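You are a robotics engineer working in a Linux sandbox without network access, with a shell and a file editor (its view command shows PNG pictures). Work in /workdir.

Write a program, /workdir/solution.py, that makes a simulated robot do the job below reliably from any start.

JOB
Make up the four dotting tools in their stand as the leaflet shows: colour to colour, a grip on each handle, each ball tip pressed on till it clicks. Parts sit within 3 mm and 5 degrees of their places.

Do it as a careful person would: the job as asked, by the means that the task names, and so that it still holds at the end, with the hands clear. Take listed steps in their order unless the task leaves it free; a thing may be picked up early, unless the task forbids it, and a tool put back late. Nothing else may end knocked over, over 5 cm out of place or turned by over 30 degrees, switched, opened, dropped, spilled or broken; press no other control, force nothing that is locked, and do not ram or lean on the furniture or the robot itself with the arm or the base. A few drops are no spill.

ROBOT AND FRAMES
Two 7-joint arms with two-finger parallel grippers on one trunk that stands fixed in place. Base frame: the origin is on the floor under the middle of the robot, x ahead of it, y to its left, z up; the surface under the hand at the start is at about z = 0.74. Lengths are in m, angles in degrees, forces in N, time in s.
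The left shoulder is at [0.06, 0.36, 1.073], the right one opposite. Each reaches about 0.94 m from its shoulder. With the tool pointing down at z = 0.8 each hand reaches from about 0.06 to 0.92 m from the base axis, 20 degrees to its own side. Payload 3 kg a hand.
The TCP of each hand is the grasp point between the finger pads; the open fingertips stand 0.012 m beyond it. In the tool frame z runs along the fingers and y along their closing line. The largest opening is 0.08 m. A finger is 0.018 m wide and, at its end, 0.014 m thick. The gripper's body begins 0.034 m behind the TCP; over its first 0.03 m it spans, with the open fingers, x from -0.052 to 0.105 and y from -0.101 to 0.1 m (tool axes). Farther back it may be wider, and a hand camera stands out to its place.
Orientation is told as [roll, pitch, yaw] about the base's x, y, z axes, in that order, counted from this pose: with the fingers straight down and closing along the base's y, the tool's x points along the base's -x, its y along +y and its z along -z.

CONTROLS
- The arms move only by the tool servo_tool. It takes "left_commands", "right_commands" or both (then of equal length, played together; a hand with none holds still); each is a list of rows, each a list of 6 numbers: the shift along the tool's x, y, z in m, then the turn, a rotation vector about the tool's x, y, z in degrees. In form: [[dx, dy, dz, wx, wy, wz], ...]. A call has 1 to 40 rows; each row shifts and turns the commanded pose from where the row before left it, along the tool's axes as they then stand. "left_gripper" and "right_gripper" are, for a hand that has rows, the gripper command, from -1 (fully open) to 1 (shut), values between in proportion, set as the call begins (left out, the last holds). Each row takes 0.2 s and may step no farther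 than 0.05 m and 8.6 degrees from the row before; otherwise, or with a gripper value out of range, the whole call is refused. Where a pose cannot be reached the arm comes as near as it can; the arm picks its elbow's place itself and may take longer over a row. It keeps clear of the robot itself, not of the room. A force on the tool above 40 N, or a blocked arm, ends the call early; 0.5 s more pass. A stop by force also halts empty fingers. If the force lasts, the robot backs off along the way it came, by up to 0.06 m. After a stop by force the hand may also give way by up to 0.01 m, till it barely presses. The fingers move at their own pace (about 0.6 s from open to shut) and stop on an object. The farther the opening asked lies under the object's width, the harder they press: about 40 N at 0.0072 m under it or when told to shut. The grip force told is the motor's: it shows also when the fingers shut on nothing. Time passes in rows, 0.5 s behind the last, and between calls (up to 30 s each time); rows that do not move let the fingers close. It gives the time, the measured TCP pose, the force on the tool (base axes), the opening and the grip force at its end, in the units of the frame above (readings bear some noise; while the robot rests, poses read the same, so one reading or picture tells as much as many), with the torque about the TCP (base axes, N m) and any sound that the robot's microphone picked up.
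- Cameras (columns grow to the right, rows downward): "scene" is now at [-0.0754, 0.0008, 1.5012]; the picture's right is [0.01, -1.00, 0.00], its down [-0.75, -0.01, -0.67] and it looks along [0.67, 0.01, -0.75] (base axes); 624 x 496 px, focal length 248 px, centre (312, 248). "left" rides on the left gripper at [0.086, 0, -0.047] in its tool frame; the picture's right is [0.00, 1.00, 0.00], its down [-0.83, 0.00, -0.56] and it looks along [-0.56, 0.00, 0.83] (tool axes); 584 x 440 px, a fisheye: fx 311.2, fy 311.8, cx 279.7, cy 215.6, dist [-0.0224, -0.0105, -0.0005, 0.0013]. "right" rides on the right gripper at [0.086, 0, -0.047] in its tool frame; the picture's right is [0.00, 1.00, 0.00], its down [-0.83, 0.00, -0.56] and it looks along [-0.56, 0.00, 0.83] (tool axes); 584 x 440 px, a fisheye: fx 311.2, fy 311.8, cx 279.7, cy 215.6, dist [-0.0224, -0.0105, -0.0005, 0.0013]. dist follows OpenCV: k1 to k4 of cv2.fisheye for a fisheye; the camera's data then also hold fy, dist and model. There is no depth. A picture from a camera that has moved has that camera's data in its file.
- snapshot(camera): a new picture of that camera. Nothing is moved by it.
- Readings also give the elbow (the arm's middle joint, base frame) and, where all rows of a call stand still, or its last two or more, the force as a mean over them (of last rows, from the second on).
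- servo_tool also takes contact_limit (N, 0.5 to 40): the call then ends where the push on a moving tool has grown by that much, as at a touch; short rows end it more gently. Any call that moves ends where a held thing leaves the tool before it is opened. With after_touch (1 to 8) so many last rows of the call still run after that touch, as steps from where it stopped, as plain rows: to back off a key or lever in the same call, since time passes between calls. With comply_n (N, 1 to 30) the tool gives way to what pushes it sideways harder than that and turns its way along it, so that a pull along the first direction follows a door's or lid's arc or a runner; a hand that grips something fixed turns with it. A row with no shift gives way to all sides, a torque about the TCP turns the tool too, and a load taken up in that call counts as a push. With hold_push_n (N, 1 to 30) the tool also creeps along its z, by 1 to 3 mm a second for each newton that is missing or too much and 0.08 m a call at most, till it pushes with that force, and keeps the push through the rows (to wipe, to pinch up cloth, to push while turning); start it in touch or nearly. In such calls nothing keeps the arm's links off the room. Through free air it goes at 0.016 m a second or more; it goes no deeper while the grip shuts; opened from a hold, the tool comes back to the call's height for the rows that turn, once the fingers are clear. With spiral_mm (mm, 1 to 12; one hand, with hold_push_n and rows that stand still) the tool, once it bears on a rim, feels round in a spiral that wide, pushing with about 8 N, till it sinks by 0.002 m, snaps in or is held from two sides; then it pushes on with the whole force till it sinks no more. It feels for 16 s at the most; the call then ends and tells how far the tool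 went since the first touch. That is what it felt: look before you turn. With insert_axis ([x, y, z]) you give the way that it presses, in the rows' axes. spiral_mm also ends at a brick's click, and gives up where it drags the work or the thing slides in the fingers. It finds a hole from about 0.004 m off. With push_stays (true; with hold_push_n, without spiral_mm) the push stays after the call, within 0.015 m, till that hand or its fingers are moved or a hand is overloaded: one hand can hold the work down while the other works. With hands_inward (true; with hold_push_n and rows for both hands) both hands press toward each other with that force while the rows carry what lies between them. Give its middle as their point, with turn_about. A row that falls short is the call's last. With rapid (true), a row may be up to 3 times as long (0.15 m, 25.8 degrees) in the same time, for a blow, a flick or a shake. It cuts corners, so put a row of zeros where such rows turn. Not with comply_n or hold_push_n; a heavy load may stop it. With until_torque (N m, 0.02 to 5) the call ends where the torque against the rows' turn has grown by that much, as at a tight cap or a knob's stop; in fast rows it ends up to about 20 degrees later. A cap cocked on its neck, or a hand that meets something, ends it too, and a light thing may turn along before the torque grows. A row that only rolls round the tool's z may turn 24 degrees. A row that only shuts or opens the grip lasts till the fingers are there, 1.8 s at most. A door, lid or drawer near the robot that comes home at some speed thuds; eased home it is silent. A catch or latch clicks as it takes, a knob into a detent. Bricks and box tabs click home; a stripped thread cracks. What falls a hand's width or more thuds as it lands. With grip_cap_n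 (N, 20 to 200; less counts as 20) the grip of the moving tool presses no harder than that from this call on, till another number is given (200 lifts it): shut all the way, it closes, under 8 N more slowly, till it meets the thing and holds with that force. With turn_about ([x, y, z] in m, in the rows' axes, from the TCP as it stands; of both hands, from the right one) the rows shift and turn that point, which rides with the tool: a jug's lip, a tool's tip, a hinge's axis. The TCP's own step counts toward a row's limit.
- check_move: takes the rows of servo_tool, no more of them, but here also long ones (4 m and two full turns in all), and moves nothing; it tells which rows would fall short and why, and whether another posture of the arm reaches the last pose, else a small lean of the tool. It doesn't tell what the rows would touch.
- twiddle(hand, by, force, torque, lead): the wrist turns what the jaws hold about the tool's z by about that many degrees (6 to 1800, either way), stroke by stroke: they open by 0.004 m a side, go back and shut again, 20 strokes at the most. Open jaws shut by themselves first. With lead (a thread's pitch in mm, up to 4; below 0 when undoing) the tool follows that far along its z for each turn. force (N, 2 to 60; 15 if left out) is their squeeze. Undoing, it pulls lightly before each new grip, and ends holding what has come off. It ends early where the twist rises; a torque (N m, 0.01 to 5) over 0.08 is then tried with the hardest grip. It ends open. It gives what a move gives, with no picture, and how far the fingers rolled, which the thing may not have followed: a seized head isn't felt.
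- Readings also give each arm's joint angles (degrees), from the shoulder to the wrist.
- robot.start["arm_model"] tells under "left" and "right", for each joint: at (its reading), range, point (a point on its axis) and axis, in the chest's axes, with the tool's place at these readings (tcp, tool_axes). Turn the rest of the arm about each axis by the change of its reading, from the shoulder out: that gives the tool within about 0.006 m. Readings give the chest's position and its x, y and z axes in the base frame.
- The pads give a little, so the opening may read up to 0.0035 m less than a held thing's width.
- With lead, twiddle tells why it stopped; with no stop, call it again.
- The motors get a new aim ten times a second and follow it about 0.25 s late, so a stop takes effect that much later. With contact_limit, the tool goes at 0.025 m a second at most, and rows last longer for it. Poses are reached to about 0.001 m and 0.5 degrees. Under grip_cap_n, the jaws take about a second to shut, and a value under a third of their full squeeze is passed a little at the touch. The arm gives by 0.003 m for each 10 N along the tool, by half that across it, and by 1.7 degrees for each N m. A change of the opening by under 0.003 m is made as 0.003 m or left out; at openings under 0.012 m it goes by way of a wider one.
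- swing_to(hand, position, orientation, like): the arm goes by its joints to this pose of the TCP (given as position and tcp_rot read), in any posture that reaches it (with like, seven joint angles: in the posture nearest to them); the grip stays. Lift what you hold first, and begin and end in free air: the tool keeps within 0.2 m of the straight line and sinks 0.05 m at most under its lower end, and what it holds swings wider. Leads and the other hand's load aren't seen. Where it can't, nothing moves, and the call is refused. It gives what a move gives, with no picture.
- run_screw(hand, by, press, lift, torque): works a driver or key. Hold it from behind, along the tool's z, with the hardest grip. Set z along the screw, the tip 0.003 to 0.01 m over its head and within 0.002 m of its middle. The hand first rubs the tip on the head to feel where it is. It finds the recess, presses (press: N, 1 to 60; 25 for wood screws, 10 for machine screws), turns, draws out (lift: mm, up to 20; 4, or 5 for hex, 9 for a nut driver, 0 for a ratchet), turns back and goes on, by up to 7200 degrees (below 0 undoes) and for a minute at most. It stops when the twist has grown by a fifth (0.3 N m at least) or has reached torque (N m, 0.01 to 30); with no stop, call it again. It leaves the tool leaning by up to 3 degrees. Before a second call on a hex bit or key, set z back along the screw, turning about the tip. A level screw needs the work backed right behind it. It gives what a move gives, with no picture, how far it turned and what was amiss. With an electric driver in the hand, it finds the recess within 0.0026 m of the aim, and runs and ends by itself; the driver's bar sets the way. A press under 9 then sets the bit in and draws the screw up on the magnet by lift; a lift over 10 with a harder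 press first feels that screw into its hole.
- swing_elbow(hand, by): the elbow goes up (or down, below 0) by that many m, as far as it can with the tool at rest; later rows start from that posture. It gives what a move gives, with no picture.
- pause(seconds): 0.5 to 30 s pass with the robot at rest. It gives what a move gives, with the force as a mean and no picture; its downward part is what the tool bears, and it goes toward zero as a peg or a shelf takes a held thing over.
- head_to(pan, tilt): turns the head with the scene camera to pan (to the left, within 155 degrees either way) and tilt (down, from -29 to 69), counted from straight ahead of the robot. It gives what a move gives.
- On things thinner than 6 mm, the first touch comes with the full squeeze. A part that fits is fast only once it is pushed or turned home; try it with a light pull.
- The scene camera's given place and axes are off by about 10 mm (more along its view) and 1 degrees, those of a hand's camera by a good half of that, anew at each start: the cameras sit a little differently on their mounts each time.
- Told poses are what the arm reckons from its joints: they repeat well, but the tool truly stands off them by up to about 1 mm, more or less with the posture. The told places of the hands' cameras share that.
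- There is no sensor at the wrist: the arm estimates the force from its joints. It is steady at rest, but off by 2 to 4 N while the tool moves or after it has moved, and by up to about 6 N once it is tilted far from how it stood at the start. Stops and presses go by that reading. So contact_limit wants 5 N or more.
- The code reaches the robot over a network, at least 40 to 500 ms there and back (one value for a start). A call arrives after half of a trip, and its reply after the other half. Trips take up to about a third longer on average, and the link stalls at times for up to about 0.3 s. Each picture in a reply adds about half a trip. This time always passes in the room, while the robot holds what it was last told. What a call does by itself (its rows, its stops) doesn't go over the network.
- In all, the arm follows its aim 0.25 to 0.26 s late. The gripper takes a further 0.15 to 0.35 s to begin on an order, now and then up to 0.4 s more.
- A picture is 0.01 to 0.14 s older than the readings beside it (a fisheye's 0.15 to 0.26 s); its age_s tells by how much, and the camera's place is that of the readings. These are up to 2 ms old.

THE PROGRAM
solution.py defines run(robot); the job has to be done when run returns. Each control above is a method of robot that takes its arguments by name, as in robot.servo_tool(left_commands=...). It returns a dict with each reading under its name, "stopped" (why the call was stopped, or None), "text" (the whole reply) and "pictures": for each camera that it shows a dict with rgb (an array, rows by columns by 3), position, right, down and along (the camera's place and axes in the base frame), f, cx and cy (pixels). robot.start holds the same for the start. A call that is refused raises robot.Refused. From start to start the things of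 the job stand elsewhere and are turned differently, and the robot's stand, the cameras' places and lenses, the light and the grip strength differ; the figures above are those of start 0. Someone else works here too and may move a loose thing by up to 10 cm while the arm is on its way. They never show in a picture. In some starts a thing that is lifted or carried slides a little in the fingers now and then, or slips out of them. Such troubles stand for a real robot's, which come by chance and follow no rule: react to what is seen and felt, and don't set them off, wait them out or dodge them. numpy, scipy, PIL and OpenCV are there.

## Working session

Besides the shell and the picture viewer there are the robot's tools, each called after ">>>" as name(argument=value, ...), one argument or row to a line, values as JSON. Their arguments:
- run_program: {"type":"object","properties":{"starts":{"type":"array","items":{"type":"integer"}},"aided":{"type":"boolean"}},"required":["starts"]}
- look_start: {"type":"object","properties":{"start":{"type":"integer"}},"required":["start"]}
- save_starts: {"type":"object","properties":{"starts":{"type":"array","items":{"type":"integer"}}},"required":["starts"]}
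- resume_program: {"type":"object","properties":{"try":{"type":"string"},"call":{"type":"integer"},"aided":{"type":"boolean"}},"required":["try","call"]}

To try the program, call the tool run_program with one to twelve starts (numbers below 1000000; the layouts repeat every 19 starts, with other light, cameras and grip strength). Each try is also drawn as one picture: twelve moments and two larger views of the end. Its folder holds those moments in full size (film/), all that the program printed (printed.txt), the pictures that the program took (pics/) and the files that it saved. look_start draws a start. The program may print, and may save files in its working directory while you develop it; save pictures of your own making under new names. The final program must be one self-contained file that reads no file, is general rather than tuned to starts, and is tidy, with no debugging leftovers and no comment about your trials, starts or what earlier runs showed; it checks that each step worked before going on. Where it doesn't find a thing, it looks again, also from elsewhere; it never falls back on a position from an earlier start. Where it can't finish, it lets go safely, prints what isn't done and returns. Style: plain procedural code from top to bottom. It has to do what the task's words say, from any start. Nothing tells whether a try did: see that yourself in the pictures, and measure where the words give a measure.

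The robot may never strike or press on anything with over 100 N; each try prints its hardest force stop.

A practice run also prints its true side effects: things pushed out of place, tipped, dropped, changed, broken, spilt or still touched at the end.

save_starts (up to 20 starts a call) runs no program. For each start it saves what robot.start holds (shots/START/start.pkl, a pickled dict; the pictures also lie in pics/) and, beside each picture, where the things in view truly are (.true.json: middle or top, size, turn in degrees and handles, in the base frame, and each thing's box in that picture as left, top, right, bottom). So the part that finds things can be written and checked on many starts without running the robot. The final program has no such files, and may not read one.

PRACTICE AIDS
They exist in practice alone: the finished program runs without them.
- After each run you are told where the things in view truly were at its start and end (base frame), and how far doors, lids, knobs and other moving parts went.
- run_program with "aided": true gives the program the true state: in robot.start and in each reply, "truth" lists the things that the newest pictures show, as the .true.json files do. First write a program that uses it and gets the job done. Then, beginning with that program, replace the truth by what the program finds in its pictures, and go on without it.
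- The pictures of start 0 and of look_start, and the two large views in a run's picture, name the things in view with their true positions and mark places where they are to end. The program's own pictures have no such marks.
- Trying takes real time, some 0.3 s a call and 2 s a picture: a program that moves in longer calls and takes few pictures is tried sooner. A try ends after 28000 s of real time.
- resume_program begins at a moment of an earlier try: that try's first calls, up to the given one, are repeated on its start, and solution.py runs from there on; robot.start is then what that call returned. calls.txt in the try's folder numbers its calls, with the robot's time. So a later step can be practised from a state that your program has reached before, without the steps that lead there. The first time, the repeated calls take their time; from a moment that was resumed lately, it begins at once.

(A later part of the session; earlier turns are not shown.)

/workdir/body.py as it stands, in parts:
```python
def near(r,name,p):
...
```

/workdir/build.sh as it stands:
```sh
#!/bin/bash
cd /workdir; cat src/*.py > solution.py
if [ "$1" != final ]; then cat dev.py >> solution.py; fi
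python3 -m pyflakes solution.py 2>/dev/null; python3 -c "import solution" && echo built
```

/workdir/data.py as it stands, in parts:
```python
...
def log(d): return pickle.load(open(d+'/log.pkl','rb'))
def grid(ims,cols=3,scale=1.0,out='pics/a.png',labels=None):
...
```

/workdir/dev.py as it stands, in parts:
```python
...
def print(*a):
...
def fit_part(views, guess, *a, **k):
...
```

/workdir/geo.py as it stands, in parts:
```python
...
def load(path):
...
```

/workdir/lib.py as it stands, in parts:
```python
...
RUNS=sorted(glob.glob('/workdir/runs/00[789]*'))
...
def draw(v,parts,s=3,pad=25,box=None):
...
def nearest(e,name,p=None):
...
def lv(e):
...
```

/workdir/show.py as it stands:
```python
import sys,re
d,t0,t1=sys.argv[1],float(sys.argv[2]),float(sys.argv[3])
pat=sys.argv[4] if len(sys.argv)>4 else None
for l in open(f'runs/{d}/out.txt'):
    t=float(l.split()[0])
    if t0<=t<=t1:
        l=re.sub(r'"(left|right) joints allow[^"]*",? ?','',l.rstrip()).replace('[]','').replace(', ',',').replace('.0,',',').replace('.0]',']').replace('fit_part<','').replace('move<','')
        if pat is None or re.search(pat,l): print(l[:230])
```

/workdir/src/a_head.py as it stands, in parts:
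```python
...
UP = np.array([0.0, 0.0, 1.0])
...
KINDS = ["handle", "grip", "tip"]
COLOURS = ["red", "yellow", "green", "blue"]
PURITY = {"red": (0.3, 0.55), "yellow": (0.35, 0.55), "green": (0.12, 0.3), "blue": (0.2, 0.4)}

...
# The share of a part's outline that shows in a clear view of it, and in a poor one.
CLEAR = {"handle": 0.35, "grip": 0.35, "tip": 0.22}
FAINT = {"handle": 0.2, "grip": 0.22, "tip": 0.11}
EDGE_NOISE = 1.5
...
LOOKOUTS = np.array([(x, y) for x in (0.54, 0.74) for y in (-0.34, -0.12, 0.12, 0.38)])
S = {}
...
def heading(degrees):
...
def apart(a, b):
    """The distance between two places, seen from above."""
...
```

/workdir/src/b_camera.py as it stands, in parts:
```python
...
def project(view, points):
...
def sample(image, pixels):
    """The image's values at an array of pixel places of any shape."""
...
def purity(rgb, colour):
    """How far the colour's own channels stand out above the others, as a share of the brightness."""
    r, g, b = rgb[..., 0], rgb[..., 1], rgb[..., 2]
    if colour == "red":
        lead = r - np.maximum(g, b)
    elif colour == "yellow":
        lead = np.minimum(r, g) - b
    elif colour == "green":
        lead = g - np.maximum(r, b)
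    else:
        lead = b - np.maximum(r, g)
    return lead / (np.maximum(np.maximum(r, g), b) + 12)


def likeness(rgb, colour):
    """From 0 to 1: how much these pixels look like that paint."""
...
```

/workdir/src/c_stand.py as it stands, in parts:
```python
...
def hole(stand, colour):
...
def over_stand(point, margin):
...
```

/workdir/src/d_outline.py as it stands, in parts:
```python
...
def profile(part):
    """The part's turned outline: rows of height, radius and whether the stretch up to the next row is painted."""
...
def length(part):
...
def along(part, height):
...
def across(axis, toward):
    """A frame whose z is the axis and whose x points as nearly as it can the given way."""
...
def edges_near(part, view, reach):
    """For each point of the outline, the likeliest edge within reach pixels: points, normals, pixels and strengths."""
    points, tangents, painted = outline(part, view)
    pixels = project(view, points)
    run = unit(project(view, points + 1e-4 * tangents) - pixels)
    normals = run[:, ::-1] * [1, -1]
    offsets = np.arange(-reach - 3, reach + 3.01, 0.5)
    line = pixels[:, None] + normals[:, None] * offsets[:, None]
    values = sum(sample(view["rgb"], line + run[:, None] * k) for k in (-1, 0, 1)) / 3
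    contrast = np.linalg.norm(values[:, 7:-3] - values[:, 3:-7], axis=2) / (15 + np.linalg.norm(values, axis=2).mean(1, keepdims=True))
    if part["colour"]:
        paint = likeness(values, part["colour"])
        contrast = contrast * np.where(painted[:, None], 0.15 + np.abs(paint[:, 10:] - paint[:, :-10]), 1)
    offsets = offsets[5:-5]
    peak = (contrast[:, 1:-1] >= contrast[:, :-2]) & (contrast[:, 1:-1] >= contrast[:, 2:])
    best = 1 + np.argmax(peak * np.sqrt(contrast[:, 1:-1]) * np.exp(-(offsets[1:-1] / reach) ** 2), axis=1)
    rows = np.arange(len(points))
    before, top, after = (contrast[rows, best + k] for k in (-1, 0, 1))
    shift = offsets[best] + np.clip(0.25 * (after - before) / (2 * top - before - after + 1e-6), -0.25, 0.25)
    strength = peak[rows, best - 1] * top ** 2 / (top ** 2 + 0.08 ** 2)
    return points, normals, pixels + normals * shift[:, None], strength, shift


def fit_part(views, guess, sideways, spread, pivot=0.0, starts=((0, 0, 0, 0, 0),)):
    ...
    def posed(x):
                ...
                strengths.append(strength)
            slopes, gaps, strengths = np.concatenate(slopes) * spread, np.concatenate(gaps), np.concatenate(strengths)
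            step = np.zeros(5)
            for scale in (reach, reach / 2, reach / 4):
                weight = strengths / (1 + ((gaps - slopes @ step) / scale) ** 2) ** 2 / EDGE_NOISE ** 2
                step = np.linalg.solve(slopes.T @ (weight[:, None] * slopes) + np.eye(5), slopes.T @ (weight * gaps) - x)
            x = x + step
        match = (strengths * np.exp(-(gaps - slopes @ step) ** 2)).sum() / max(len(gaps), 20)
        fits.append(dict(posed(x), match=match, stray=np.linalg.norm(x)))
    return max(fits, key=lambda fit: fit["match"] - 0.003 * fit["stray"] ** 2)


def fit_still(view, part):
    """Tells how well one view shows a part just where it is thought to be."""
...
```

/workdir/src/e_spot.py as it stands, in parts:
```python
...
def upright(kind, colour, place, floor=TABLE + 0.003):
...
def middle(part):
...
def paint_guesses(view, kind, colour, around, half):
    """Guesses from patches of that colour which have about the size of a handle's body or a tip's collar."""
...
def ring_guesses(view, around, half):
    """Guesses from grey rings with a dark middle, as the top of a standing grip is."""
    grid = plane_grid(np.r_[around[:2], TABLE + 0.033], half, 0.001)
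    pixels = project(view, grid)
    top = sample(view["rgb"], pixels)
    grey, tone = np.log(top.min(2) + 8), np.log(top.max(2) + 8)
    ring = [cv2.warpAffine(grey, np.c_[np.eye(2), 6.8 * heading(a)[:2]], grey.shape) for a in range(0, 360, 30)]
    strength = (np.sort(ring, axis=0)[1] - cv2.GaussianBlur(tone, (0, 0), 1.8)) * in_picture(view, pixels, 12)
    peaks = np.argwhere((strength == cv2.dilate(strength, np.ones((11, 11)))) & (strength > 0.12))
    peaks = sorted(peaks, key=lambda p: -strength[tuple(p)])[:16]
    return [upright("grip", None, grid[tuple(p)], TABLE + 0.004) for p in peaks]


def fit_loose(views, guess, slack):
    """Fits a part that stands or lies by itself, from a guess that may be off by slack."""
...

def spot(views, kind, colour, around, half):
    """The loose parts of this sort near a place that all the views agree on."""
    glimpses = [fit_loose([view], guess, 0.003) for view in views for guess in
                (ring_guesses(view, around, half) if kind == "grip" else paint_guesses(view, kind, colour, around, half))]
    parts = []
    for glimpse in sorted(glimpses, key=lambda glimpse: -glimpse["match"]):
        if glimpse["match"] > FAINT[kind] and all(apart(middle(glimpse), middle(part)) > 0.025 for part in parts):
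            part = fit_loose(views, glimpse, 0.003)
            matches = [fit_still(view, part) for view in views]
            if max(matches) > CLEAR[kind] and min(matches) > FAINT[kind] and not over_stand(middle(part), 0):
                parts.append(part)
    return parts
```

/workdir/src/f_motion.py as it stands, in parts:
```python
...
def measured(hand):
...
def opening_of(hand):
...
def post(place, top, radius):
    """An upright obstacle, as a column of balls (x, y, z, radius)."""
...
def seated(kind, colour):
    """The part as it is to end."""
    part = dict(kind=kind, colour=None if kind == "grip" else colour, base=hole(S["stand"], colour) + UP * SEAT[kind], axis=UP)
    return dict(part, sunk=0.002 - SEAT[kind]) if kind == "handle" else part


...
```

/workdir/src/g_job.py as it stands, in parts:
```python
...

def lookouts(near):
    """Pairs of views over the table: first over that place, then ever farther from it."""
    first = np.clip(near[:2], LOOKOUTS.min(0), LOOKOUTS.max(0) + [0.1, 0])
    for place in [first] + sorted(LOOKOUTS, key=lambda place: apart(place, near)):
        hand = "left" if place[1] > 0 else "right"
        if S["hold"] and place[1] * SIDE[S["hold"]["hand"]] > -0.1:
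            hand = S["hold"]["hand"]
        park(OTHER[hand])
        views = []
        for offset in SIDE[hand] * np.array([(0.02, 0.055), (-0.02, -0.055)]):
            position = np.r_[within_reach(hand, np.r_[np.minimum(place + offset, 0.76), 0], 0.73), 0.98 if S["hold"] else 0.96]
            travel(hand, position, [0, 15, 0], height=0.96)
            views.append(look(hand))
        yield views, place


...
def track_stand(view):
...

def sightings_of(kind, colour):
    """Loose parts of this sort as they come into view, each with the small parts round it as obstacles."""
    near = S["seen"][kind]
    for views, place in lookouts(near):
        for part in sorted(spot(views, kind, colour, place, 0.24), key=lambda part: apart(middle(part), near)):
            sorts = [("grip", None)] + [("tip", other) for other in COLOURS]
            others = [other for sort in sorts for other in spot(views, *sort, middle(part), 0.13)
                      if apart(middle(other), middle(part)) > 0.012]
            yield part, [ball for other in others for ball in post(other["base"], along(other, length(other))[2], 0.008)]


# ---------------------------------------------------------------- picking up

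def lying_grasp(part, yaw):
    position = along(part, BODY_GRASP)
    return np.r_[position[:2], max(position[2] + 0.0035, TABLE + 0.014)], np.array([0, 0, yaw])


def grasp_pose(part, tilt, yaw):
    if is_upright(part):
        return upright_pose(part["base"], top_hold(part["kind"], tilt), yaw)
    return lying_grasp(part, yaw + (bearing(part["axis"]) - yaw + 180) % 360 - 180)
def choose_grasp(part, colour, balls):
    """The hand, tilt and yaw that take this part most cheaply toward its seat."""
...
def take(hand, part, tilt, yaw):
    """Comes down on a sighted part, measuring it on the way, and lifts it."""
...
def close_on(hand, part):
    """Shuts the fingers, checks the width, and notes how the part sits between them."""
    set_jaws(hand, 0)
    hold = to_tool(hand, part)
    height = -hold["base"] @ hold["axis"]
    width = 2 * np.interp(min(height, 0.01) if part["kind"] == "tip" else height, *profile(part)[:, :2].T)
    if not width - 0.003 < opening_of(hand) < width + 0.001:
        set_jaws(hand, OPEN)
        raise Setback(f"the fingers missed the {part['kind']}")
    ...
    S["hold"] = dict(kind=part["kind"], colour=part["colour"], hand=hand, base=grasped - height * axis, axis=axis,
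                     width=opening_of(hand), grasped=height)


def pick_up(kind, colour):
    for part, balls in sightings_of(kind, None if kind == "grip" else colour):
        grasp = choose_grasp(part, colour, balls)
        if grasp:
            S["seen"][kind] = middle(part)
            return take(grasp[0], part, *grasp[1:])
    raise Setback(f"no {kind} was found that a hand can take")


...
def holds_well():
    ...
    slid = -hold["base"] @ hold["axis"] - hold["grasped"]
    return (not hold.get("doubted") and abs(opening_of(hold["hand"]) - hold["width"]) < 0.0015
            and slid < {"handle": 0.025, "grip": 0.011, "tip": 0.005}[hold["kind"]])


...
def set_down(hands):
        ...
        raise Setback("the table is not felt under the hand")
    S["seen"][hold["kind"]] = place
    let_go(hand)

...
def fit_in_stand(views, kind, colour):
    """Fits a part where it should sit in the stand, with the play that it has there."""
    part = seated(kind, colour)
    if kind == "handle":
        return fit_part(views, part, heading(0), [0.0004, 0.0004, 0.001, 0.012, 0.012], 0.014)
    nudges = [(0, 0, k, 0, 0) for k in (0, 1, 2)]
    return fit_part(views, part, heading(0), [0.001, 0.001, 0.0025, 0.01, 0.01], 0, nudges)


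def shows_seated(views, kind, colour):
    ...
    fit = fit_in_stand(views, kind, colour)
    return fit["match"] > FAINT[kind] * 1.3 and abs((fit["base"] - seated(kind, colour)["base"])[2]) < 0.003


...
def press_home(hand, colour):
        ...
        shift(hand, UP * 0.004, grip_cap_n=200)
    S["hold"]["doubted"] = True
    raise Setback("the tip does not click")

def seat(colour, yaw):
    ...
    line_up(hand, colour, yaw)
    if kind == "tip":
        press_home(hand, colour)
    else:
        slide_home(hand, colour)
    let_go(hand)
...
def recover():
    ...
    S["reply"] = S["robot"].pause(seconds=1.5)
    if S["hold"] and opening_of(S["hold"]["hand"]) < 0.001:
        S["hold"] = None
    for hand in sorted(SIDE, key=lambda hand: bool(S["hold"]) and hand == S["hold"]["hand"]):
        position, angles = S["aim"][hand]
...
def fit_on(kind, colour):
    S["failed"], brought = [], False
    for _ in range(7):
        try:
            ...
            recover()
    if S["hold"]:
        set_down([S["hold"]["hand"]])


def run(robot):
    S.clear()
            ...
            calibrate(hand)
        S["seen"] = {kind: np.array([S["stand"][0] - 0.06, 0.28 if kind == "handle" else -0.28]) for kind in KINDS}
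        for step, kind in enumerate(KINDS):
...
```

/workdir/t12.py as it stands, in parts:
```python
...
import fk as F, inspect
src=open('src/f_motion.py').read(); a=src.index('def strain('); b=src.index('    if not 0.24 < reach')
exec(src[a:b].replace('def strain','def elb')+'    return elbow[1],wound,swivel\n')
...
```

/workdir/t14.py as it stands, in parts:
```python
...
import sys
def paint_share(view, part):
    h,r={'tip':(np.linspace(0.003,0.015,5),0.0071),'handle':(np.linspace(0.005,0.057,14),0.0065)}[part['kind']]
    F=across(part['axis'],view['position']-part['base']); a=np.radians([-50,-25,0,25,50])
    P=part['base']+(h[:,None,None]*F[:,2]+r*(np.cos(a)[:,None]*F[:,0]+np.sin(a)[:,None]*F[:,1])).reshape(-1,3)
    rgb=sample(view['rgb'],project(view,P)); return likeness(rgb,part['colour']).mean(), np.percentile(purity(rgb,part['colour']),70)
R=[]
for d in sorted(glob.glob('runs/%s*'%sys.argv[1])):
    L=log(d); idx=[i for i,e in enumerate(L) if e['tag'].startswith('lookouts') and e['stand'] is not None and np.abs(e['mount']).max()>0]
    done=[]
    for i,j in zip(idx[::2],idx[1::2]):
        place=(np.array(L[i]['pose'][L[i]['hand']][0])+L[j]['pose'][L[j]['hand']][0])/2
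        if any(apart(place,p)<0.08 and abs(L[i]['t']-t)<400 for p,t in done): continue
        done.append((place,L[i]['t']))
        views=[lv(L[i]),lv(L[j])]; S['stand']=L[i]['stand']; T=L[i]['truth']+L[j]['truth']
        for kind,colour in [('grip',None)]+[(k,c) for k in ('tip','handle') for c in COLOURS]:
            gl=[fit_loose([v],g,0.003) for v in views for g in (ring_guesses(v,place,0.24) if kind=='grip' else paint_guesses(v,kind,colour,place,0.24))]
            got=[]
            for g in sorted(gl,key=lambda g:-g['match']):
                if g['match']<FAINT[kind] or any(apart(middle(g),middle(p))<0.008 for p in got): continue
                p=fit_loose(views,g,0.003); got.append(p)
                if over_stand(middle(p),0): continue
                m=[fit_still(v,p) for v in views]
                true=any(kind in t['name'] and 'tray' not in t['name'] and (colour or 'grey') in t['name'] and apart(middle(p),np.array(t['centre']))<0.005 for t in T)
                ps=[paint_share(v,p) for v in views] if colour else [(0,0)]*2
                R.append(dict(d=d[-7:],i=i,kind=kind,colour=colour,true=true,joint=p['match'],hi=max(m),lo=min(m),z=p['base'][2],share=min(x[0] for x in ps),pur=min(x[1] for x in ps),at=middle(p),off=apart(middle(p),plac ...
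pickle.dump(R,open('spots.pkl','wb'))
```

```bash
cd /workdir; cat > t16.py <<'E'
import pickle,numpy as np
np.set_printoptions(precision=2,suppress=True,linewidth=200)
R=pickle.load(open('spots.pkl','rb'))
M=[]
for r in R:
    if r['kind']=='handle' and r['true']:
        o=[q['joint'] for q in R if q['kind']=='handle' and not q['true'] and (q['d'],q['i'],q['colour'])==(r['d'],r['i'],r['colour']) and np.linalg.norm(q['at']-r['at'])<0.05]
        if o: M.append((round(r['joint']-max(o),2),r['d'],r['i'],r['colour'],round(r['joint'],2),round(r['lo'],2),round(r['off'],2)))
print([tuple(map(str,m)) for m in sorted(M)[:8]])
T=[r for r in R if r['kind']=='handle' and r['true']]
for kind,lo,sh in (('tip',0.2,0.2),('handle',0.25,0.3),('grip',0.3,-1)):
  for r in sorted(R,key=lambda r:-r['lo']):
    if r['kind']==kind and not r['true'] and r['lo']>lo and r['share']>sh and not (kind=='handle' and any(np.linalg.norm(q['at']-r['at'])<0.05 and q['d']==r['d'] for q in T)): print(kind,r['d'],r['i'],r['colour'],np.array([r[k] for k in('joint','hi','lo','share','pur')]),'%.1f'%(r['z']*1000),np.round(r['at'][:2],3))
E
python3 t16.py
```

```text
[('0.0', '_start3', '102', 'yellow', '0.53', '0.48', '0.06'), ('0.04', '_start3', '172', 'yellow', '0.51', '0.51', '0.15'), ('0.05', '_start4', '86', 'yellow', '0.48', '0.45', '0.22'), ('0.09', '_start3', '176', 'green', '0.61', '0.57', '0.11'), ('0.13', '_start3', '138', 'green', '0.6', '0.59', '0.14'), ('0.13', '_start3', '178', 'green', '0.64', '0.62', '0.12'), ('0.13', '_start4', '34', 'green', '0.56', '0.56', '0.19'), ('0.14', '_start3', '11', 'blue', '0.57', '0.56', '0.06')]
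tip _start3 11 red [0.4  0.43 0.36 0.27 0.4 ] 748.5 [0.61 0.52]
tip _start4 34 blue [0.35 0.38 0.36 0.36 0.42] 738.3 [ 0.8  -0.05]
tip _start3 43 blue [0.36 0.43 0.33 0.43 0.37] 740.7 [0.92 0.14]
tip _start6 11 red [0.36 0.38 0.29 0.72 0.52] 750.5 [0.43 0.52]
tip _start4 86 red [0.33 0.41 0.29 0.41 0.51] 744.1 [0.68 0.26]
tip _start3 204 yellow [0.3  0.32 0.27 0.81 0.69] 744.0 [0.74 0.53]
tip _start3 204 red [0.3  0.32 0.26 0.32 0.39] 745.7 [0.64 0.52]
tip _start3 200 red [0.28 0.3  0.26 0.86 0.55] 751.0 [0.71 0.62]
tip _start3 172 green [0.34 0.43 0.25 0.27 0.14] 739.2 [0.91 0.04]
tip _start3 204 red [0.28 0.3  0.25 0.89 0.56] 749.9 [0.71 0.62]
tip _start3 200 red [0.32 0.41 0.24 0.33 0.38] 745.9 [0.64 0.52]
tip _start4 84 yellow [0.29 0.36 0.23 0.8  0.63] 743.1 [ 0.58 -0.1 ]
tip _start3 200 red [0.25 0.26 0.23 0.48 0.44] 744.1 [0.7  0.57]
tip _start3 11 yellow [0.26 0.29 0.22 0.99 0.77] 746.2 [0.7 0.5]
tip _start3 204 red [0.24 0.25 0.22 0.36 0.4 ] 745.9 [0.7  0.57]
tip _start3 204 yellow [0.25 0.29 0.21 0.8  0.64] 746.2 [0.7 0.5]
tip _start3 102 blue [0.25 0.31 0.21 0.42 0.33] 748.5 [0.95 0.48]
tip _start3 204 red [0.2  0.22 0.2  0.32 0.4 ] 743.4 [0.54 0.15]
handle _start3 204 red [0.36 0.36 0.36 0.4  0.51] 758.5 [0.62 0.56]
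handle _start3 99 red [0.35 0.41 0.35 0.32 0.4 ] 743.9 [ 0.54 -0.1 ]
handle _start4 34 blue [0.35 0.36 0.34 0.5  0.51] 756.7 [ 0.79 -0.04]
handle _start3 17 red [0.35 0.4  0.34 0.32 0.4 ] 744.8 [ 0.54 -0.09]
handle _start3 204 red [0.35 0.37 0.33 0.4  0.49] 753.8 [0.64 0.6 ]
handle _start3 99 red [0.28 0.32 0.3  0.31 0.4 ] 746.9 [ 0.54 -0.06]
handle _start3 204 red [0.27 0.29 0.27 0.58 0.52] 748.9 [0.64 0.58]
handle _start4 34 red [0.28 0.36 0.25 0.43 0.56] 761.8 [ 0.82 -0.23]
handle _start3 204 red [0.26 0.27 0.25 0.58 0.53] 751.0 [0.61 0.58]
grip _start3 178 None [0.38 0.4  0.35 0.   0.  ] 747.8 [ 0.74 -0.33]
grip _start3 99 None [0.36 0.38 0.34 0.   0.  ] 743.4 [ 0.73 -0.18]
grip _start3 138 None [0.36 0.42 0.32 0.   0.  ] 746.9 [ 0.77 -0.33]
grip _start3 99 None [0.34 0.39 0.3  0.   0.  ] 741.6 [ 0.81 -0.18]
```

```bash
cd /workdir; cat > t11.py <<'E'
from lib import *
ims=[]
for d,i,c in (('runs/012_start3',102,'yellow'),('runs/012_start3',172,'yellow'),('runs/012_start4',86,'yellow'),('runs/012_start3',176,'green')):
    L=log(d); views=[lv(L[i]),lv(L[i+1])]; t=nearest(L[i],c+' tool handle') or nearest(L[i+1],c+' tool handle'); print(t['centre'],t['tilt'])
    F=[fit_loose(views,g,0.003) for g in paint_guesses(views[0],'handle',c,np.array(t['centre']),0.1)]
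    print([(round(f['match'],2),middle(f)) for f in F])
    for v in views: ims.append(draw(v,F[:2],3,12)[:420,:420])
grid(ims,4)
E
python3 t11.py
```

```text
[0.821, 0.239, 0.75] 85
[(np.float64(0.53), array([0.82, 0.24, 0.75])), (np.float64(0.52), array([0.86, 0.24, 0.75]))]
[0.821, 0.24, 0.751] 85
[(np.float64(0.5), array([0.82, 0.24, 0.75])), (np.float64(0.47), array([0.86, 0.24, 0.75]))]
[0.541, -0.1, 0.747] 90
[(np.float64(0.48), array([ 0.54, -0.1 ,  0.75])), (np.float64(0.41), array([ 0.58, -0.1 ,  0.75]))]
[0.647, -0.06, 0.747] 90
[(np.float64(0.61), array([ 0.64, -0.06,  0.75])), (np.float64(0.52), array([ 0.68, -0.06,  0.75]))]
```

View /workdir/pics/a.png

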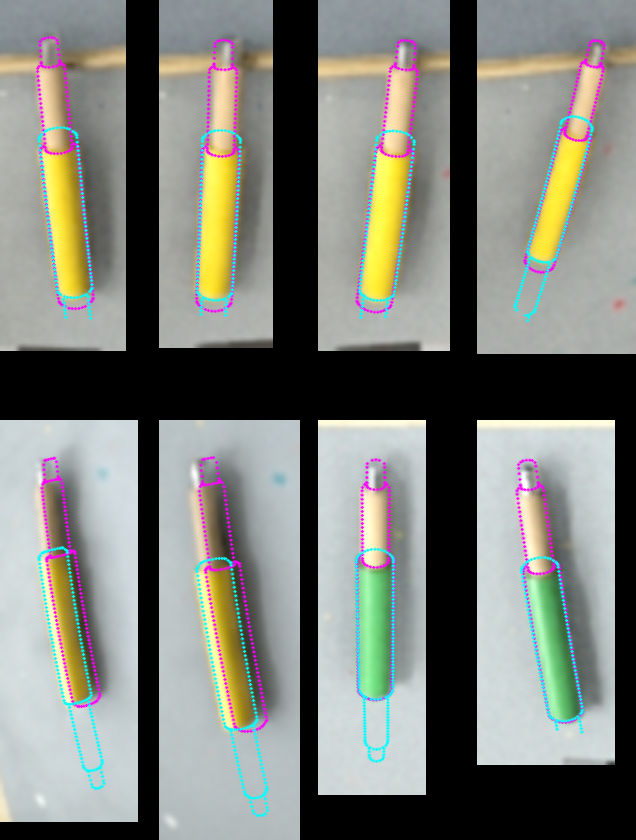

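```bash
cd /workdir; python3 - <<'E'
import glob,re,numpy as np
np.set_printoptions(precision=2,suppress=True,linewidth=200)
R={}
for d in sorted(glob.glob('runs/01[12]*')):
    cur=[]
    for l in open(d+'/out.txt'):
        m=re.search(r'FIT (?:fit_part<)?fit_still<.*take.* n1 (\w+) .* m=(\S+)',l)
        if m: cur.append((m[1],float(m[2])))
        if 'CHOOSE_GRASP' in l: cur=[]
        if 'set_jaws<close_on<take' in l and len(cur)>=2 and float(re.search(r' w(\S+)',l)[1])<20:
            R.setdefault((cur[-1][0],'above'),[]).append(cur[-2][1]); R.setdefault((cur[-1][0],'grasp'),[]).append(cur[-1][1])
        m=re.search(r'FIT (?:fit_part<)?fit_in_stand<(\w+).* n\d (\w+) .* m=(\S+)',l)
        if m: R.setdefault((m[2],m[1]),[]).append(float(m[3]))
        m=re.search(r'CHECK_HOLD (\w+) .* m=(\S+)',l)
        if m: R.setdefault((m[1],'hold'),[]).append(float(m[2]))
for k in sorted(R): print(k,len(R[k]),np.percentile(R[k],[0,2,10,50,90]))
E
```

```text
('grip', 'above') 62 [0.45 0.46 0.51 0.6  0.7 ]
('grip', 'grasp') 62 [0.41 0.43 0.5  0.62 0.71]
('grip', 'hold') 133 [0.41 0.52 0.56 0.66 0.81]
('grip', 'line_up') 61 [0.51 0.54 0.57 0.64 0.75]
('grip', 'shows_seated') 58 [0.54 0.54 0.59 0.66 0.76]
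('handle', 'above') 68 [0.43 0.45 0.52 0.81 0.86]
('handle', 'grasp') 68 [0.34 0.41 0.55 0.71 0.79]
('handle', 'hold') 301 [0.18 0.21 0.33 0.62 0.79]
('handle', 'line_up') 59 [0.35 0.38 0.45 0.52 0.6 ]
('handle', 'shows_seated') 58 [0.43 0.47 0.52 0.59 0.64]
('tip', 'above') 60 [0.3  0.37 0.43 0.51 0.57]
('tip', 'grasp') 60 [0.29 0.46 0.52 0.6  0.7 ]
('tip', 'hold') 135 [0.24 0.32 0.49 0.62 0.7 ]
('tip', 'shows_seated') 56 [0.41 0.44 0.49 0.56 0.62]
```

```bash
cd /workdir; python3 - <<'E'
p='/workdir/src/a_head.py'; s=open(p).read()
s=s.replace('CLEAR = {"handle": 0.35, "grip": 0.35, "tip": 0.22}','CLEAR = {"handle": 0.42, "grip": 0.48, "tip": 0.33}').replace('FAINT = {"handle": 0.2, "grip": 0.22, "tip": 0.11}','FAINT = {"handle": 0.25, "grip": 0.3, "tip": 0.22}')
open(p,'w').write(s)
p='/workdir/src/d_outline.py'; s=open(p).read()
s=s.replace("fits.append(dict(posed(x), match=match, stray=np.linalg.norm(x)))","fits.append(dict(posed(x), match=match, support=(match - 0.25) * len(gaps), stray=np.linalg.norm(x)))")
open(p,'w').write(s)
p='/workdir/src/e_spot.py'; s=open(p).read(); s=s[:s.index('def spot(')]
s+='''def paint_share(view, part):
    """How much of a handle's body or a tip's collar has its colour in this view."""
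    top, radius = profile(part)[3, :2]
    frame = across(part["axis"], view["position"] - part["base"])
    points = [radius * heading(angle) + UP * height for angle in range(-50, 51, 25) for height in np.linspace(0.15, 0.9, 8) * top]
    return likeness(sample(view["rgb"], project(view, part["base"] + np.array(points) @ frame.T)), part["colour"]).mean()


def spot(views, kind, colour, around, half):
    """The loose parts of this sort near a place that all the views agree on."""
    glimpses = [fit_loose([view], guess, 0.003) for view in views for guess in
                (ring_guesses(view, around, half) if kind == "grip" else paint_guesses(view, kind, colour, around, half))]
    fits = [fit_loose(views, glimpse, 0.003) for glimpse in distinct(glimpses, 0.005) if glimpse["match"] > FAINT[kind]]
    parts = [part for part in fits if not over_stand(middle(part), 0.005)
             and all(fit_still(view, part) > FAINT[kind] and (not colour or paint_share(view, part) > 0.3) for view in views)]
    return distinct(parts, 0.05 if kind == "handle" else 0.015)


def distinct(parts, spacing):
    """The best supported of any parts that lie nearer together than spacing."""
    kept = []
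    for part in sorted(parts, key=lambda part: -part["support"]):
        if all(apart(middle(part), middle(other)) > spacing for other in kept):
            kept.append(part)
    return kept

'''
open(p,'w').write(s)
E
cat > t17.py <<'E'
from lib import *
R={}
for d in sorted(glob.glob('runs/01[12]*')):
    L=log(d)
    for e in L:
        if e['tag'].startswith('seat<'):
            S['stand']=e['stand']; v=lv(e); p=np.array(e['pose'][e['hand']][0]); cur=min(COLOURS,key=lambda c:apart(hole(e['stand'],c),p))
            for c in COLOURS:
                n=len(e['fitted'][c])
                if c!=cur and n<3 and apart(hole(e['stand'],c),p)<0.07:
                    f=fit_in_stand([v],KINDS[n],c); R.setdefault(KINDS[n],[]).append(f['match'])
for k in R: print(k,len(R[k]),np.percentile(R[k],[50,90,97,100]))
E
python3 t17.py
```

```text
handle 47 [0.27 0.36 0.39 0.44]
grip 84 [0.3  0.4  0.45 0.62]
tip 84 [0.08 0.17 0.25 0.36]
```

```bash
cd /workdir; cat > t18.py <<'E'
from lib import *
d='runs/012_start6'; L=log(d)
e=[e for e in L if e['tag'].startswith('line_up')][-1]
for t in e['truth'][:6]: print({k:v for k,v in t.items() if k in('name','centre','tilt','yaw')})
print(sorted(set(e['tag'].split(' ')[0] for e in log(RUNS[-1]))),len(RUNS))
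E
python3 t18.py
```

```text
{'name': 'tool stand', 'centre': [0.672, -0.026, 0.759], 'yaw': 89.0, 'tilt': 0}
{'name': 'red tool handle', 'centre': [0.664, -0.116, 0.8], 'yaw': 23.0, 'tilt': 0}
{'name': 'grey finger grip', 'centre': [0.669, 0.064, 0.827], 'yaw': -94.0, 'tilt': 0}
{'name': 'yellow tool handle', 'centre': [0.665, -0.056, 0.8], 'yaw': 21.0, 'tilt': 0}
{'name': 'grey finger grip', 'centre': [0.667, 0.003, 0.827], 'yaw': -99.0, 'tilt': 0}
{'name': 'green tool handle', 'centre': [0.667, 0.004, 0.8], 'yaw': 22.0, 'tilt': 0}
['above', 'calib', 'carried', 'done', 'grasp', 'hand1', 'hand2', 'lift', 'look', 'near', 'seated', 'taken', 'tray'] 17
```

```bash
cd /workdir; python3 st1.py 012; python3 show.py 012_start6 395 440 'CHECK|FIT |settle|HEIGHT|press_home|=====' | cut -c1-170
```

```text
012_start12 h5.4 n5 F9.5 drop1.7 tot5.8 F7.7 | h5.1 n5 F9.7 drop1.8 tot5.7 F8.3 | h5.0 n5 F11.5 drop1.4 tot5.1 F8.1 | h4.7 n5 F11.9 drop1.8 tot5.6 F9.7
012_start3 h4.5 n6 F8.9 drop1.3 tot5.5 F5.9 | [] none
012_start4 
012_start6 h4.8 n5 F10.7 drop1.0 tot5.4 F9.8 | h5.6 n5 F11.5 drop1.7 tot5.6 F9.7 | h4.8 n5 F12.3 drop1.3 tot5.3 F9.1 | h8.0 n1 F1.1 drop0.0 tot8.0 F1.5
 395.0   servo r [663.6,-116.7,874] [0,0.6,30.2] j[46,35,-27,103,21,47,-21] F[-0.6,0.4,1.8] w16.7 settle<line_up<seat 
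 395.0 HEIGHT_OVER_SEAT 42.3
 398.4 HEIGHT_OVER_SEAT 0.6
 401.6 FIT fit_in_stand<shows_seated<g n1 grip None base[663.3,-117.2,812.6] axis[0.1,0.1,57.3] m=0.65 s=0.4 d[-0.2,-0.1,0.7]
 401.6 ===== tip blue
 412.9 FIT fit_loose<take<pick_up n2 tip blue base[576.9,-450.4,745.4] axis[0,0,57.3] m=0.38 s=0.4 d[-0.7,0.4,-0.5]
 412.9 FIT fit_still<take<pick_up n1 tip blue base[577,-450.4,745.4] axis[-0,0,57.3] m=0.48 s=0.3 d[0.1,-0,0]
 414.0   servo r [575.9,-450.1,800.4] [-0.1,0.1,-78.3] j[33,33,-39,129,41,31,40] F[-1.6,-1.4,0.7] w30.0 settle<take<pick_up 
 414.8   servo r [576.8,-450.3,800.4] [-0.1,0.1,-78.2] j[33,33,-39,129,41,31,40] F[-0.8,-1.5,0.7] w30.0 shift<settle<take 
 417.2 FIT fit_loose<take<pick_up n3 tip blue base[577,-450.5,745.1] axis[0,0,57.3] m=0.43 s=0.2 d[0.1,-0.2,-0.3]
 417.2 FIT fit_still<take<pick_up n1 tip blue base[577,-450.5,745] axis[-0,0,57.3] m=0.56 s=0.1 d[0,0,-0]
 420.3 CHECK_HOLD tip blue base[-0,-0.4,14.8] axis[0.3,0,-57.3] m=0.67 s=0.5 slid -0.6
 425.5 CHECK_HOLD tip blue base[0.2,0,15.8] axis[0,0,-57.3] m=0.66 s=0.8 slid 0.4
 427.4 CHECK_HOLD tip blue base[0.3,0.3,15.9] axis[0,0.1,-57.3] m=0.69 s=0.6 slid 0.6
 427.4 FIT fit_in_stand<line_up<seat n2 grip None base[667.8,62.6,812.1] axis[0.2,-0,57.3] m=0.60 s=0.6 d[0.2,-0.4,0.7]
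 428.8   servo r [668.1,62.5,870.5] [0.1,0.2,36] j[48,49,-19,76,17,58,-10] F[-1.1,-0.3,2.2] w12.9 settle<line_up<seat 
 428.8 HEIGHT_OVER_SEAT 13.2
 430.5   servo r [667.9,63.1,862.1] [0,0.2,36] j[48,50,-18,76,17,57,-10] F[-1.4,-0.1,1.9] w12.9 shift<press_home<seat ["stopped in row 5 (right hand): the force on the to
 430.5 HEIGHT_OVER_SEAT 4.8
 431.5   servo r [668.1,62.3,862.3] [0.1,0.1,36] j[48,50,-18,76,17,56,-10] F[-0.9,0.5,2.7] w12.9 shift<press_home<seat 
 432.5   servo r [669,62.8,861.9] [0,0,36] j[48,50,-18,76,17,56,-10] F[-1.3,0,6.5] w12.9 shift<press_home<seat 
 433.5   servo r [668.7,63.8,861.6] [0,-0.1,36] j[48,50,-18,76,17,56,-10] F[-0.7,0.2,8.7] w12.9 shift<press_home<seat 
 434.5   servo r [668.6,63.3,861.1] [0,-0.2,36] j[48,50,-18,76,17,56,-10] F[-0.5,-0.5,10.7] w12.9 shift<press_home<seat 
 435.6   servo r [668.5,63.1,856.7] [0,-0.1,36] j[48,51,-18,76,17,56,-10] F[0.9,0.6,9.8] w12.9 shift<press_home<seat ['heard: snap']
 439.2 FIT fit_in_stand<shows_seated<g n1 tip blue base[667.9,63.1,842.3] axis[-0.1,0.1,57.3] m=0.57 s=0.4 d[0,0.3,0.3]
 439.2 ===== tip green
```

```bash
cd /workdir; cat > t17.py <<'E'
from lib import *
R={}
def surface(view,part,lo,hi,r):
    frame = across(part["axis"], view["position"] - part["base"])
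    pts=[r*heading(a)+UP*h for a in range(-40,41,20) for h in np.linspace(lo,hi,8)]
    return sample(view["rgb"], project(view, part["base"] + np.array(pts) @ frame.T))
for d in sorted(glob.glob('runs/01[12]*')):
    L=log(d)
    for e in L:
        if e['tag'].startswith('seat<'):
            S['stand']=e['stand']; v=lv(e); track_stand(v); p=np.array(e['pose'][e['hand']][0]); cur=min(COLOURS,key=lambda c:apart(hole(e['stand'],c),p))
            for c in COLOURS:
                n=len(e['fitted'][c]); 
                if apart(hole(e['stand'],c),p)>0.07 or n>2: continue
                k=KINDS[n]; part=seated(k,c)
                f=fit_part([v],part,heading(0),[0.0006,0.0006,0.0006,0.006,0.006],0)
                if k=='handle': x=likeness(surface(v,f,0.034,0.058,0.0065),c).mean()
                elif k=='tip': x=paint_share(v,f)
                else: q=surface(v,f,0.004,0.024,0.004); x=np.median((q[:,0]-q[:,2])/(q[:,0]+q[:,2]+10))
                R.setdefault((k,c==cur),[]).append((f['match'],x,f['support']))
                if k=='grip' and c!=cur and f['match']>0.45: print(d,c,e['t'],f['match'],x)
for k in sorted(R): print(k,len(R[k]),*np.percentile(R[k],[0,3,50,97,100],axis=0).T)
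E
python3 t17.py
```

```text
('grip', False) 84 [0.   0.01 0.27 0.4  0.42] [-0.05 -0.02  0.29  0.37  0.4 ] [-10.18  -9.     1.02  14.66  17.47]
('grip', True) 58 [0.52 0.55 0.65 0.79 0.81] [-0.1  -0.1  -0.03  0.    0.01] [27.85 31.33 41.4  56.15 58.33]
('handle', False) 47 [0.   0.16 0.27 0.4  0.45] [0.   0.   0.08 0.49 0.55] [-11.39  -9.84   0.87  17.9   19.  ]
('handle', True) 58 [0.42 0.48 0.59 0.65 0.66] [0.78 0.98 1.   1.   1.  ] [20.77 28.22 41.36 49.88 50.83]
('tip', False) 84 [0.   0.   0.05 0.22 0.32] [0. 0. 0. 0. 0.] [-28.98 -26.38 -12.99   0.07   6.  ]
('tip', True) 56 [0.37 0.43 0.55 0.65 0.69] [0.69 0.96 1.   1.   1.  ] [15.81 20.26 32.95 46.59 48.41]
```

```bash
cd /workdir; python3 - <<'E'
def sub(p,pairs):
    p='/workdir/src/'+p; s=open(p).read()
    for a,b in pairs:
        assert a in s,(p,a); s=s.replace(a,b)
    open(p,'w').write(s)
sub('a_head.py',[('"blue": (0.2, 0.4)}','"blue": (0.2, 0.4), "grey": (-0.36, -0.22)}')])
sub('b_camera.py',[('''    else:
        lead = b - np.maximum(r, g)
''','''    elif colour == "blue":
        lead = b - np.maximum(r, g)
    else:
        lead = rgb.min(-1) - rgb.max(-1)
''')])
sub('d_outline.py',[('    if part["colour"]:\n','    if painted.any():\n')])
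sub('e_spot.py',[('upright("grip", None,','upright("grip", "grey",'),
('''    """How much of a handle's body or a tip's collar has its colour in this view."""''','''    """How much of a handle's body, a grip or a tip's collar has its colour in this view."""'''),
('''    points = [radius * heading(angle) + UP * height for angle in range(-50, 51, 25) for height in np.linspace(0.15, 0.9, 8) * top]
''','''    heights = np.linspace(part.get("sunk", 0) + 0.003, top - 0.002, 8)
    points = [radius * heading(angle) + UP * height for angle in range(-40, 41, 20) for height in heights]
'''),
('(not colour or paint_share(view, part) > 0.3)','paint_share(view, part) > 0.3')])
sub('f_motion.py',[('colour=None if kind == "grip" else colour','colour="grey" if kind == "grip" else colour')])
s=open('/workdir/src/g_job.py').read()
a=s.index('def sightings_of('); b=s.index('# ---------------------------------------------------------------- picking up')
s=s[:a]+'''def sightings_of(kind, colour):
    """Loose parts of this sort, each with the views that show it: clear ones as they come, doubtful ones last."""
    doubtful = []
    for views, place in lookouts(S["near"], S["tray"][kind]):
        for part in sorted(spot(views, kind, colour, place, 0.24), key=lambda part: apart(middle(part), S["near"])):
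            if part["match"] > CLEAR[kind] and sum(apart(middle(part), failed) < 0.02 for failed, _ in S["failed"]) < 2:
                yield part, views
            else:
                doubtful.append((part, views))
    yield from sorted(doubtful, key=lambda sighting: -sighting[0]["support"])


def neighbours(views, part):
    """The small parts round this one, as obstacles."""
    sorts = [("grip", "grey")] + [("tip", colour) for colour in COLOURS]
    others = [other for sort in sorts for other in spot(views, *sort, middle(part), 0.13)]
    return [ball for other in others if apart(middle(other), middle(part)) > 0.012
            for ball in post(other["base"], along(other, length(other))[2], 0.008)]


'''+s[b:]
open('/workdir/src/g_job.py','w').write(s)
sub('g_job.py',[('''def lookouts(near):
    """Pairs of views over the table: first over that place, then ever farther from it."""
    first = np.clip(near[:2], LOOKOUTS.min(0), LOOKOUTS.max(0) + [0.1, 0])
    for place in [first] + sorted(LOOKOUTS, key=lambda place: apart(place, near)):
''','''def lookouts(*likely):
    """Pairs of views over the table: first over the likely places, then ever farther from the first of them."""
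    places = [np.clip(place[:2], LOOKOUTS.min(0), LOOKOUTS.max(0) + [0.1, 0]) for place in likely]
    places += sorted(LOOKOUTS, key=lambda place: apart(place, likely[0]))
    for number, place in enumerate(places):
        if any(apart(place, earlier) < 0.04 for earlier in places[:number]):
            continue
'''),
('''    for part, balls in sightings_of(kind, None if kind == "grip" else colour):
        grasp = choose_grasp(part, colour, balls)
        if grasp:
            S["seen"][kind] = middle(part)
''','''    for part, views in sightings_of(kind, "grey" if kind == "grip" else colour):
        grasp = choose_grasp(part, colour, neighbours(views, part))
        if grasp:
            S["near"] = middle(part)
'''),
('''    S["seen"][hold["kind"]] = place
''','''    S["near"] = place
'''),
('''    if kind == "handle":
        return fit_part(views, part, heading(0), [0.0004, 0.0004, 0.001, 0.012, 0.012], 0.014)
    nudges = [(0, 0, k, 0, 0) for k in (0, 1, 2)]
    return fit_part(views, part, heading(0), [0.001, 0.001, 0.0025, 0.01, 0.01], 0, nudges)
''','''    if kind == "tip":
        return fit_part(views, part, heading(0), [0.0008, 0.0008, 0.0025, 0.01, 0.01], 0, [(0, 0, k, 0, 0) for k in (0, 1, 2)])
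    return fit_part(views, part, heading(0), [0.0007, 0.0007, 0.0006, 0.007, 0.007], 0.014)
'''),
('''    return fit["match"] > FAINT[kind] * 1.3 and abs((fit["base"] - seated(kind, colour)["base"])[2]) < 0.003
''','''    return (fit["match"] > 1.2 * FAINT[kind] and np.mean([paint_share(view, fit) for view in views]) > 0.65
            and (fit["base"] - seated(kind, colour)["base"])[2] < 0.003)
'''),
('''width=opening_of(hand), grasped=height)''','''width=opening_of(hand), grasped=height, doubts=0)'''),
('''(not hold.get("doubted") and abs''','''(hold["doubts"] < 2 and abs'''),
('''    S["hold"]["doubted"] = True
''','''    S["hold"]["doubts"] += 1
'''),
('''    if S["hold"] and opening_of(S["hold"]["hand"]) < 0.001:
        S["hold"] = None
''','''    if S["hold"]:
        S["hold"]["doubts"] += 1
        if opening_of(S["hold"]["hand"]) < 0.001:
            S["near"], S["hold"] = measured(S["hold"]["hand"])[0], None
'''),
('''    S["failed"], brought = [], False
''','''    S["near"], S["failed"], brought = S["tray"][kind], [], False
'''),
('''S["seen"] = {kind: np.array([S["stand"][0] - 0.06, 0.28''','''S["tray"] = {kind: np.array([S["stand"][0] - 0.07, 0.28'''),
])
E
./build.sh; cat > t17.py <<'E'
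from lib import *
R={}
for d in sorted(glob.glob('runs/01[12]*')):
    L=log(d)
    for e in L:
        if e['tag'].startswith('seat<'):
            S['stand']=e['stand']; v=lv(e); track_stand(v); p=np.array(e['pose'][e['hand']][0]); cur=min(COLOURS,key=lambda c:apart(hole(e['stand'],c),p))
            for c in COLOURS:
                n=len(e['fitted'][c]); 
                if apart(hole(e['stand'],c),p)>0.07 or n>2: continue
                k=KINDS[n]; f=fit_in_stand([v],k,c)
                R.setdefault((k,c==cur),[]).append((f['match'],paint_share(v,f),shows_seated([v],k,c)))
for k in sorted(R): print(k,len(R[k]),*np.percentile(R[k],[0,3,50,97,100],axis=0).T[:2],np.mean(R[k],0)[2])
E
python3 t17.py
```

```text
built
('grip', False) 84 [0.   0.01 0.28 0.41 0.43] [0.  0.  0.2 1.  1. ] 0.023809523809523808
('grip', True) 58 [0.52 0.55 0.65 0.79 0.81] [0.92 0.99 1.   1.   1.  ] 1.0
('handle', False) 47 [0.   0.16 0.27 0.4  0.44] [0.   0.   0.15 0.47 0.52] 0.0
('handle', True) 58 [0.42 0.48 0.59 0.65 0.66] [0.78 0.97 1.   1.   1.  ] 1.0
('tip', False) 84 [0.   0.   0.08 0.26 0.38] [0. 0. 0. 0. 0.] 0.0
('tip', True) 56 [0.41 0.46 0.57 0.66 0.7 ] [0.76 0.99 1.   1.   1.  ] 1.0
```

```bash
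cd /workdir; sed -i 's/apart(middle(part), failed) < 0.02/apart(middle(part), failed) < 0.03/' src/g_job.py; ./build.sh
```

```text
built
```

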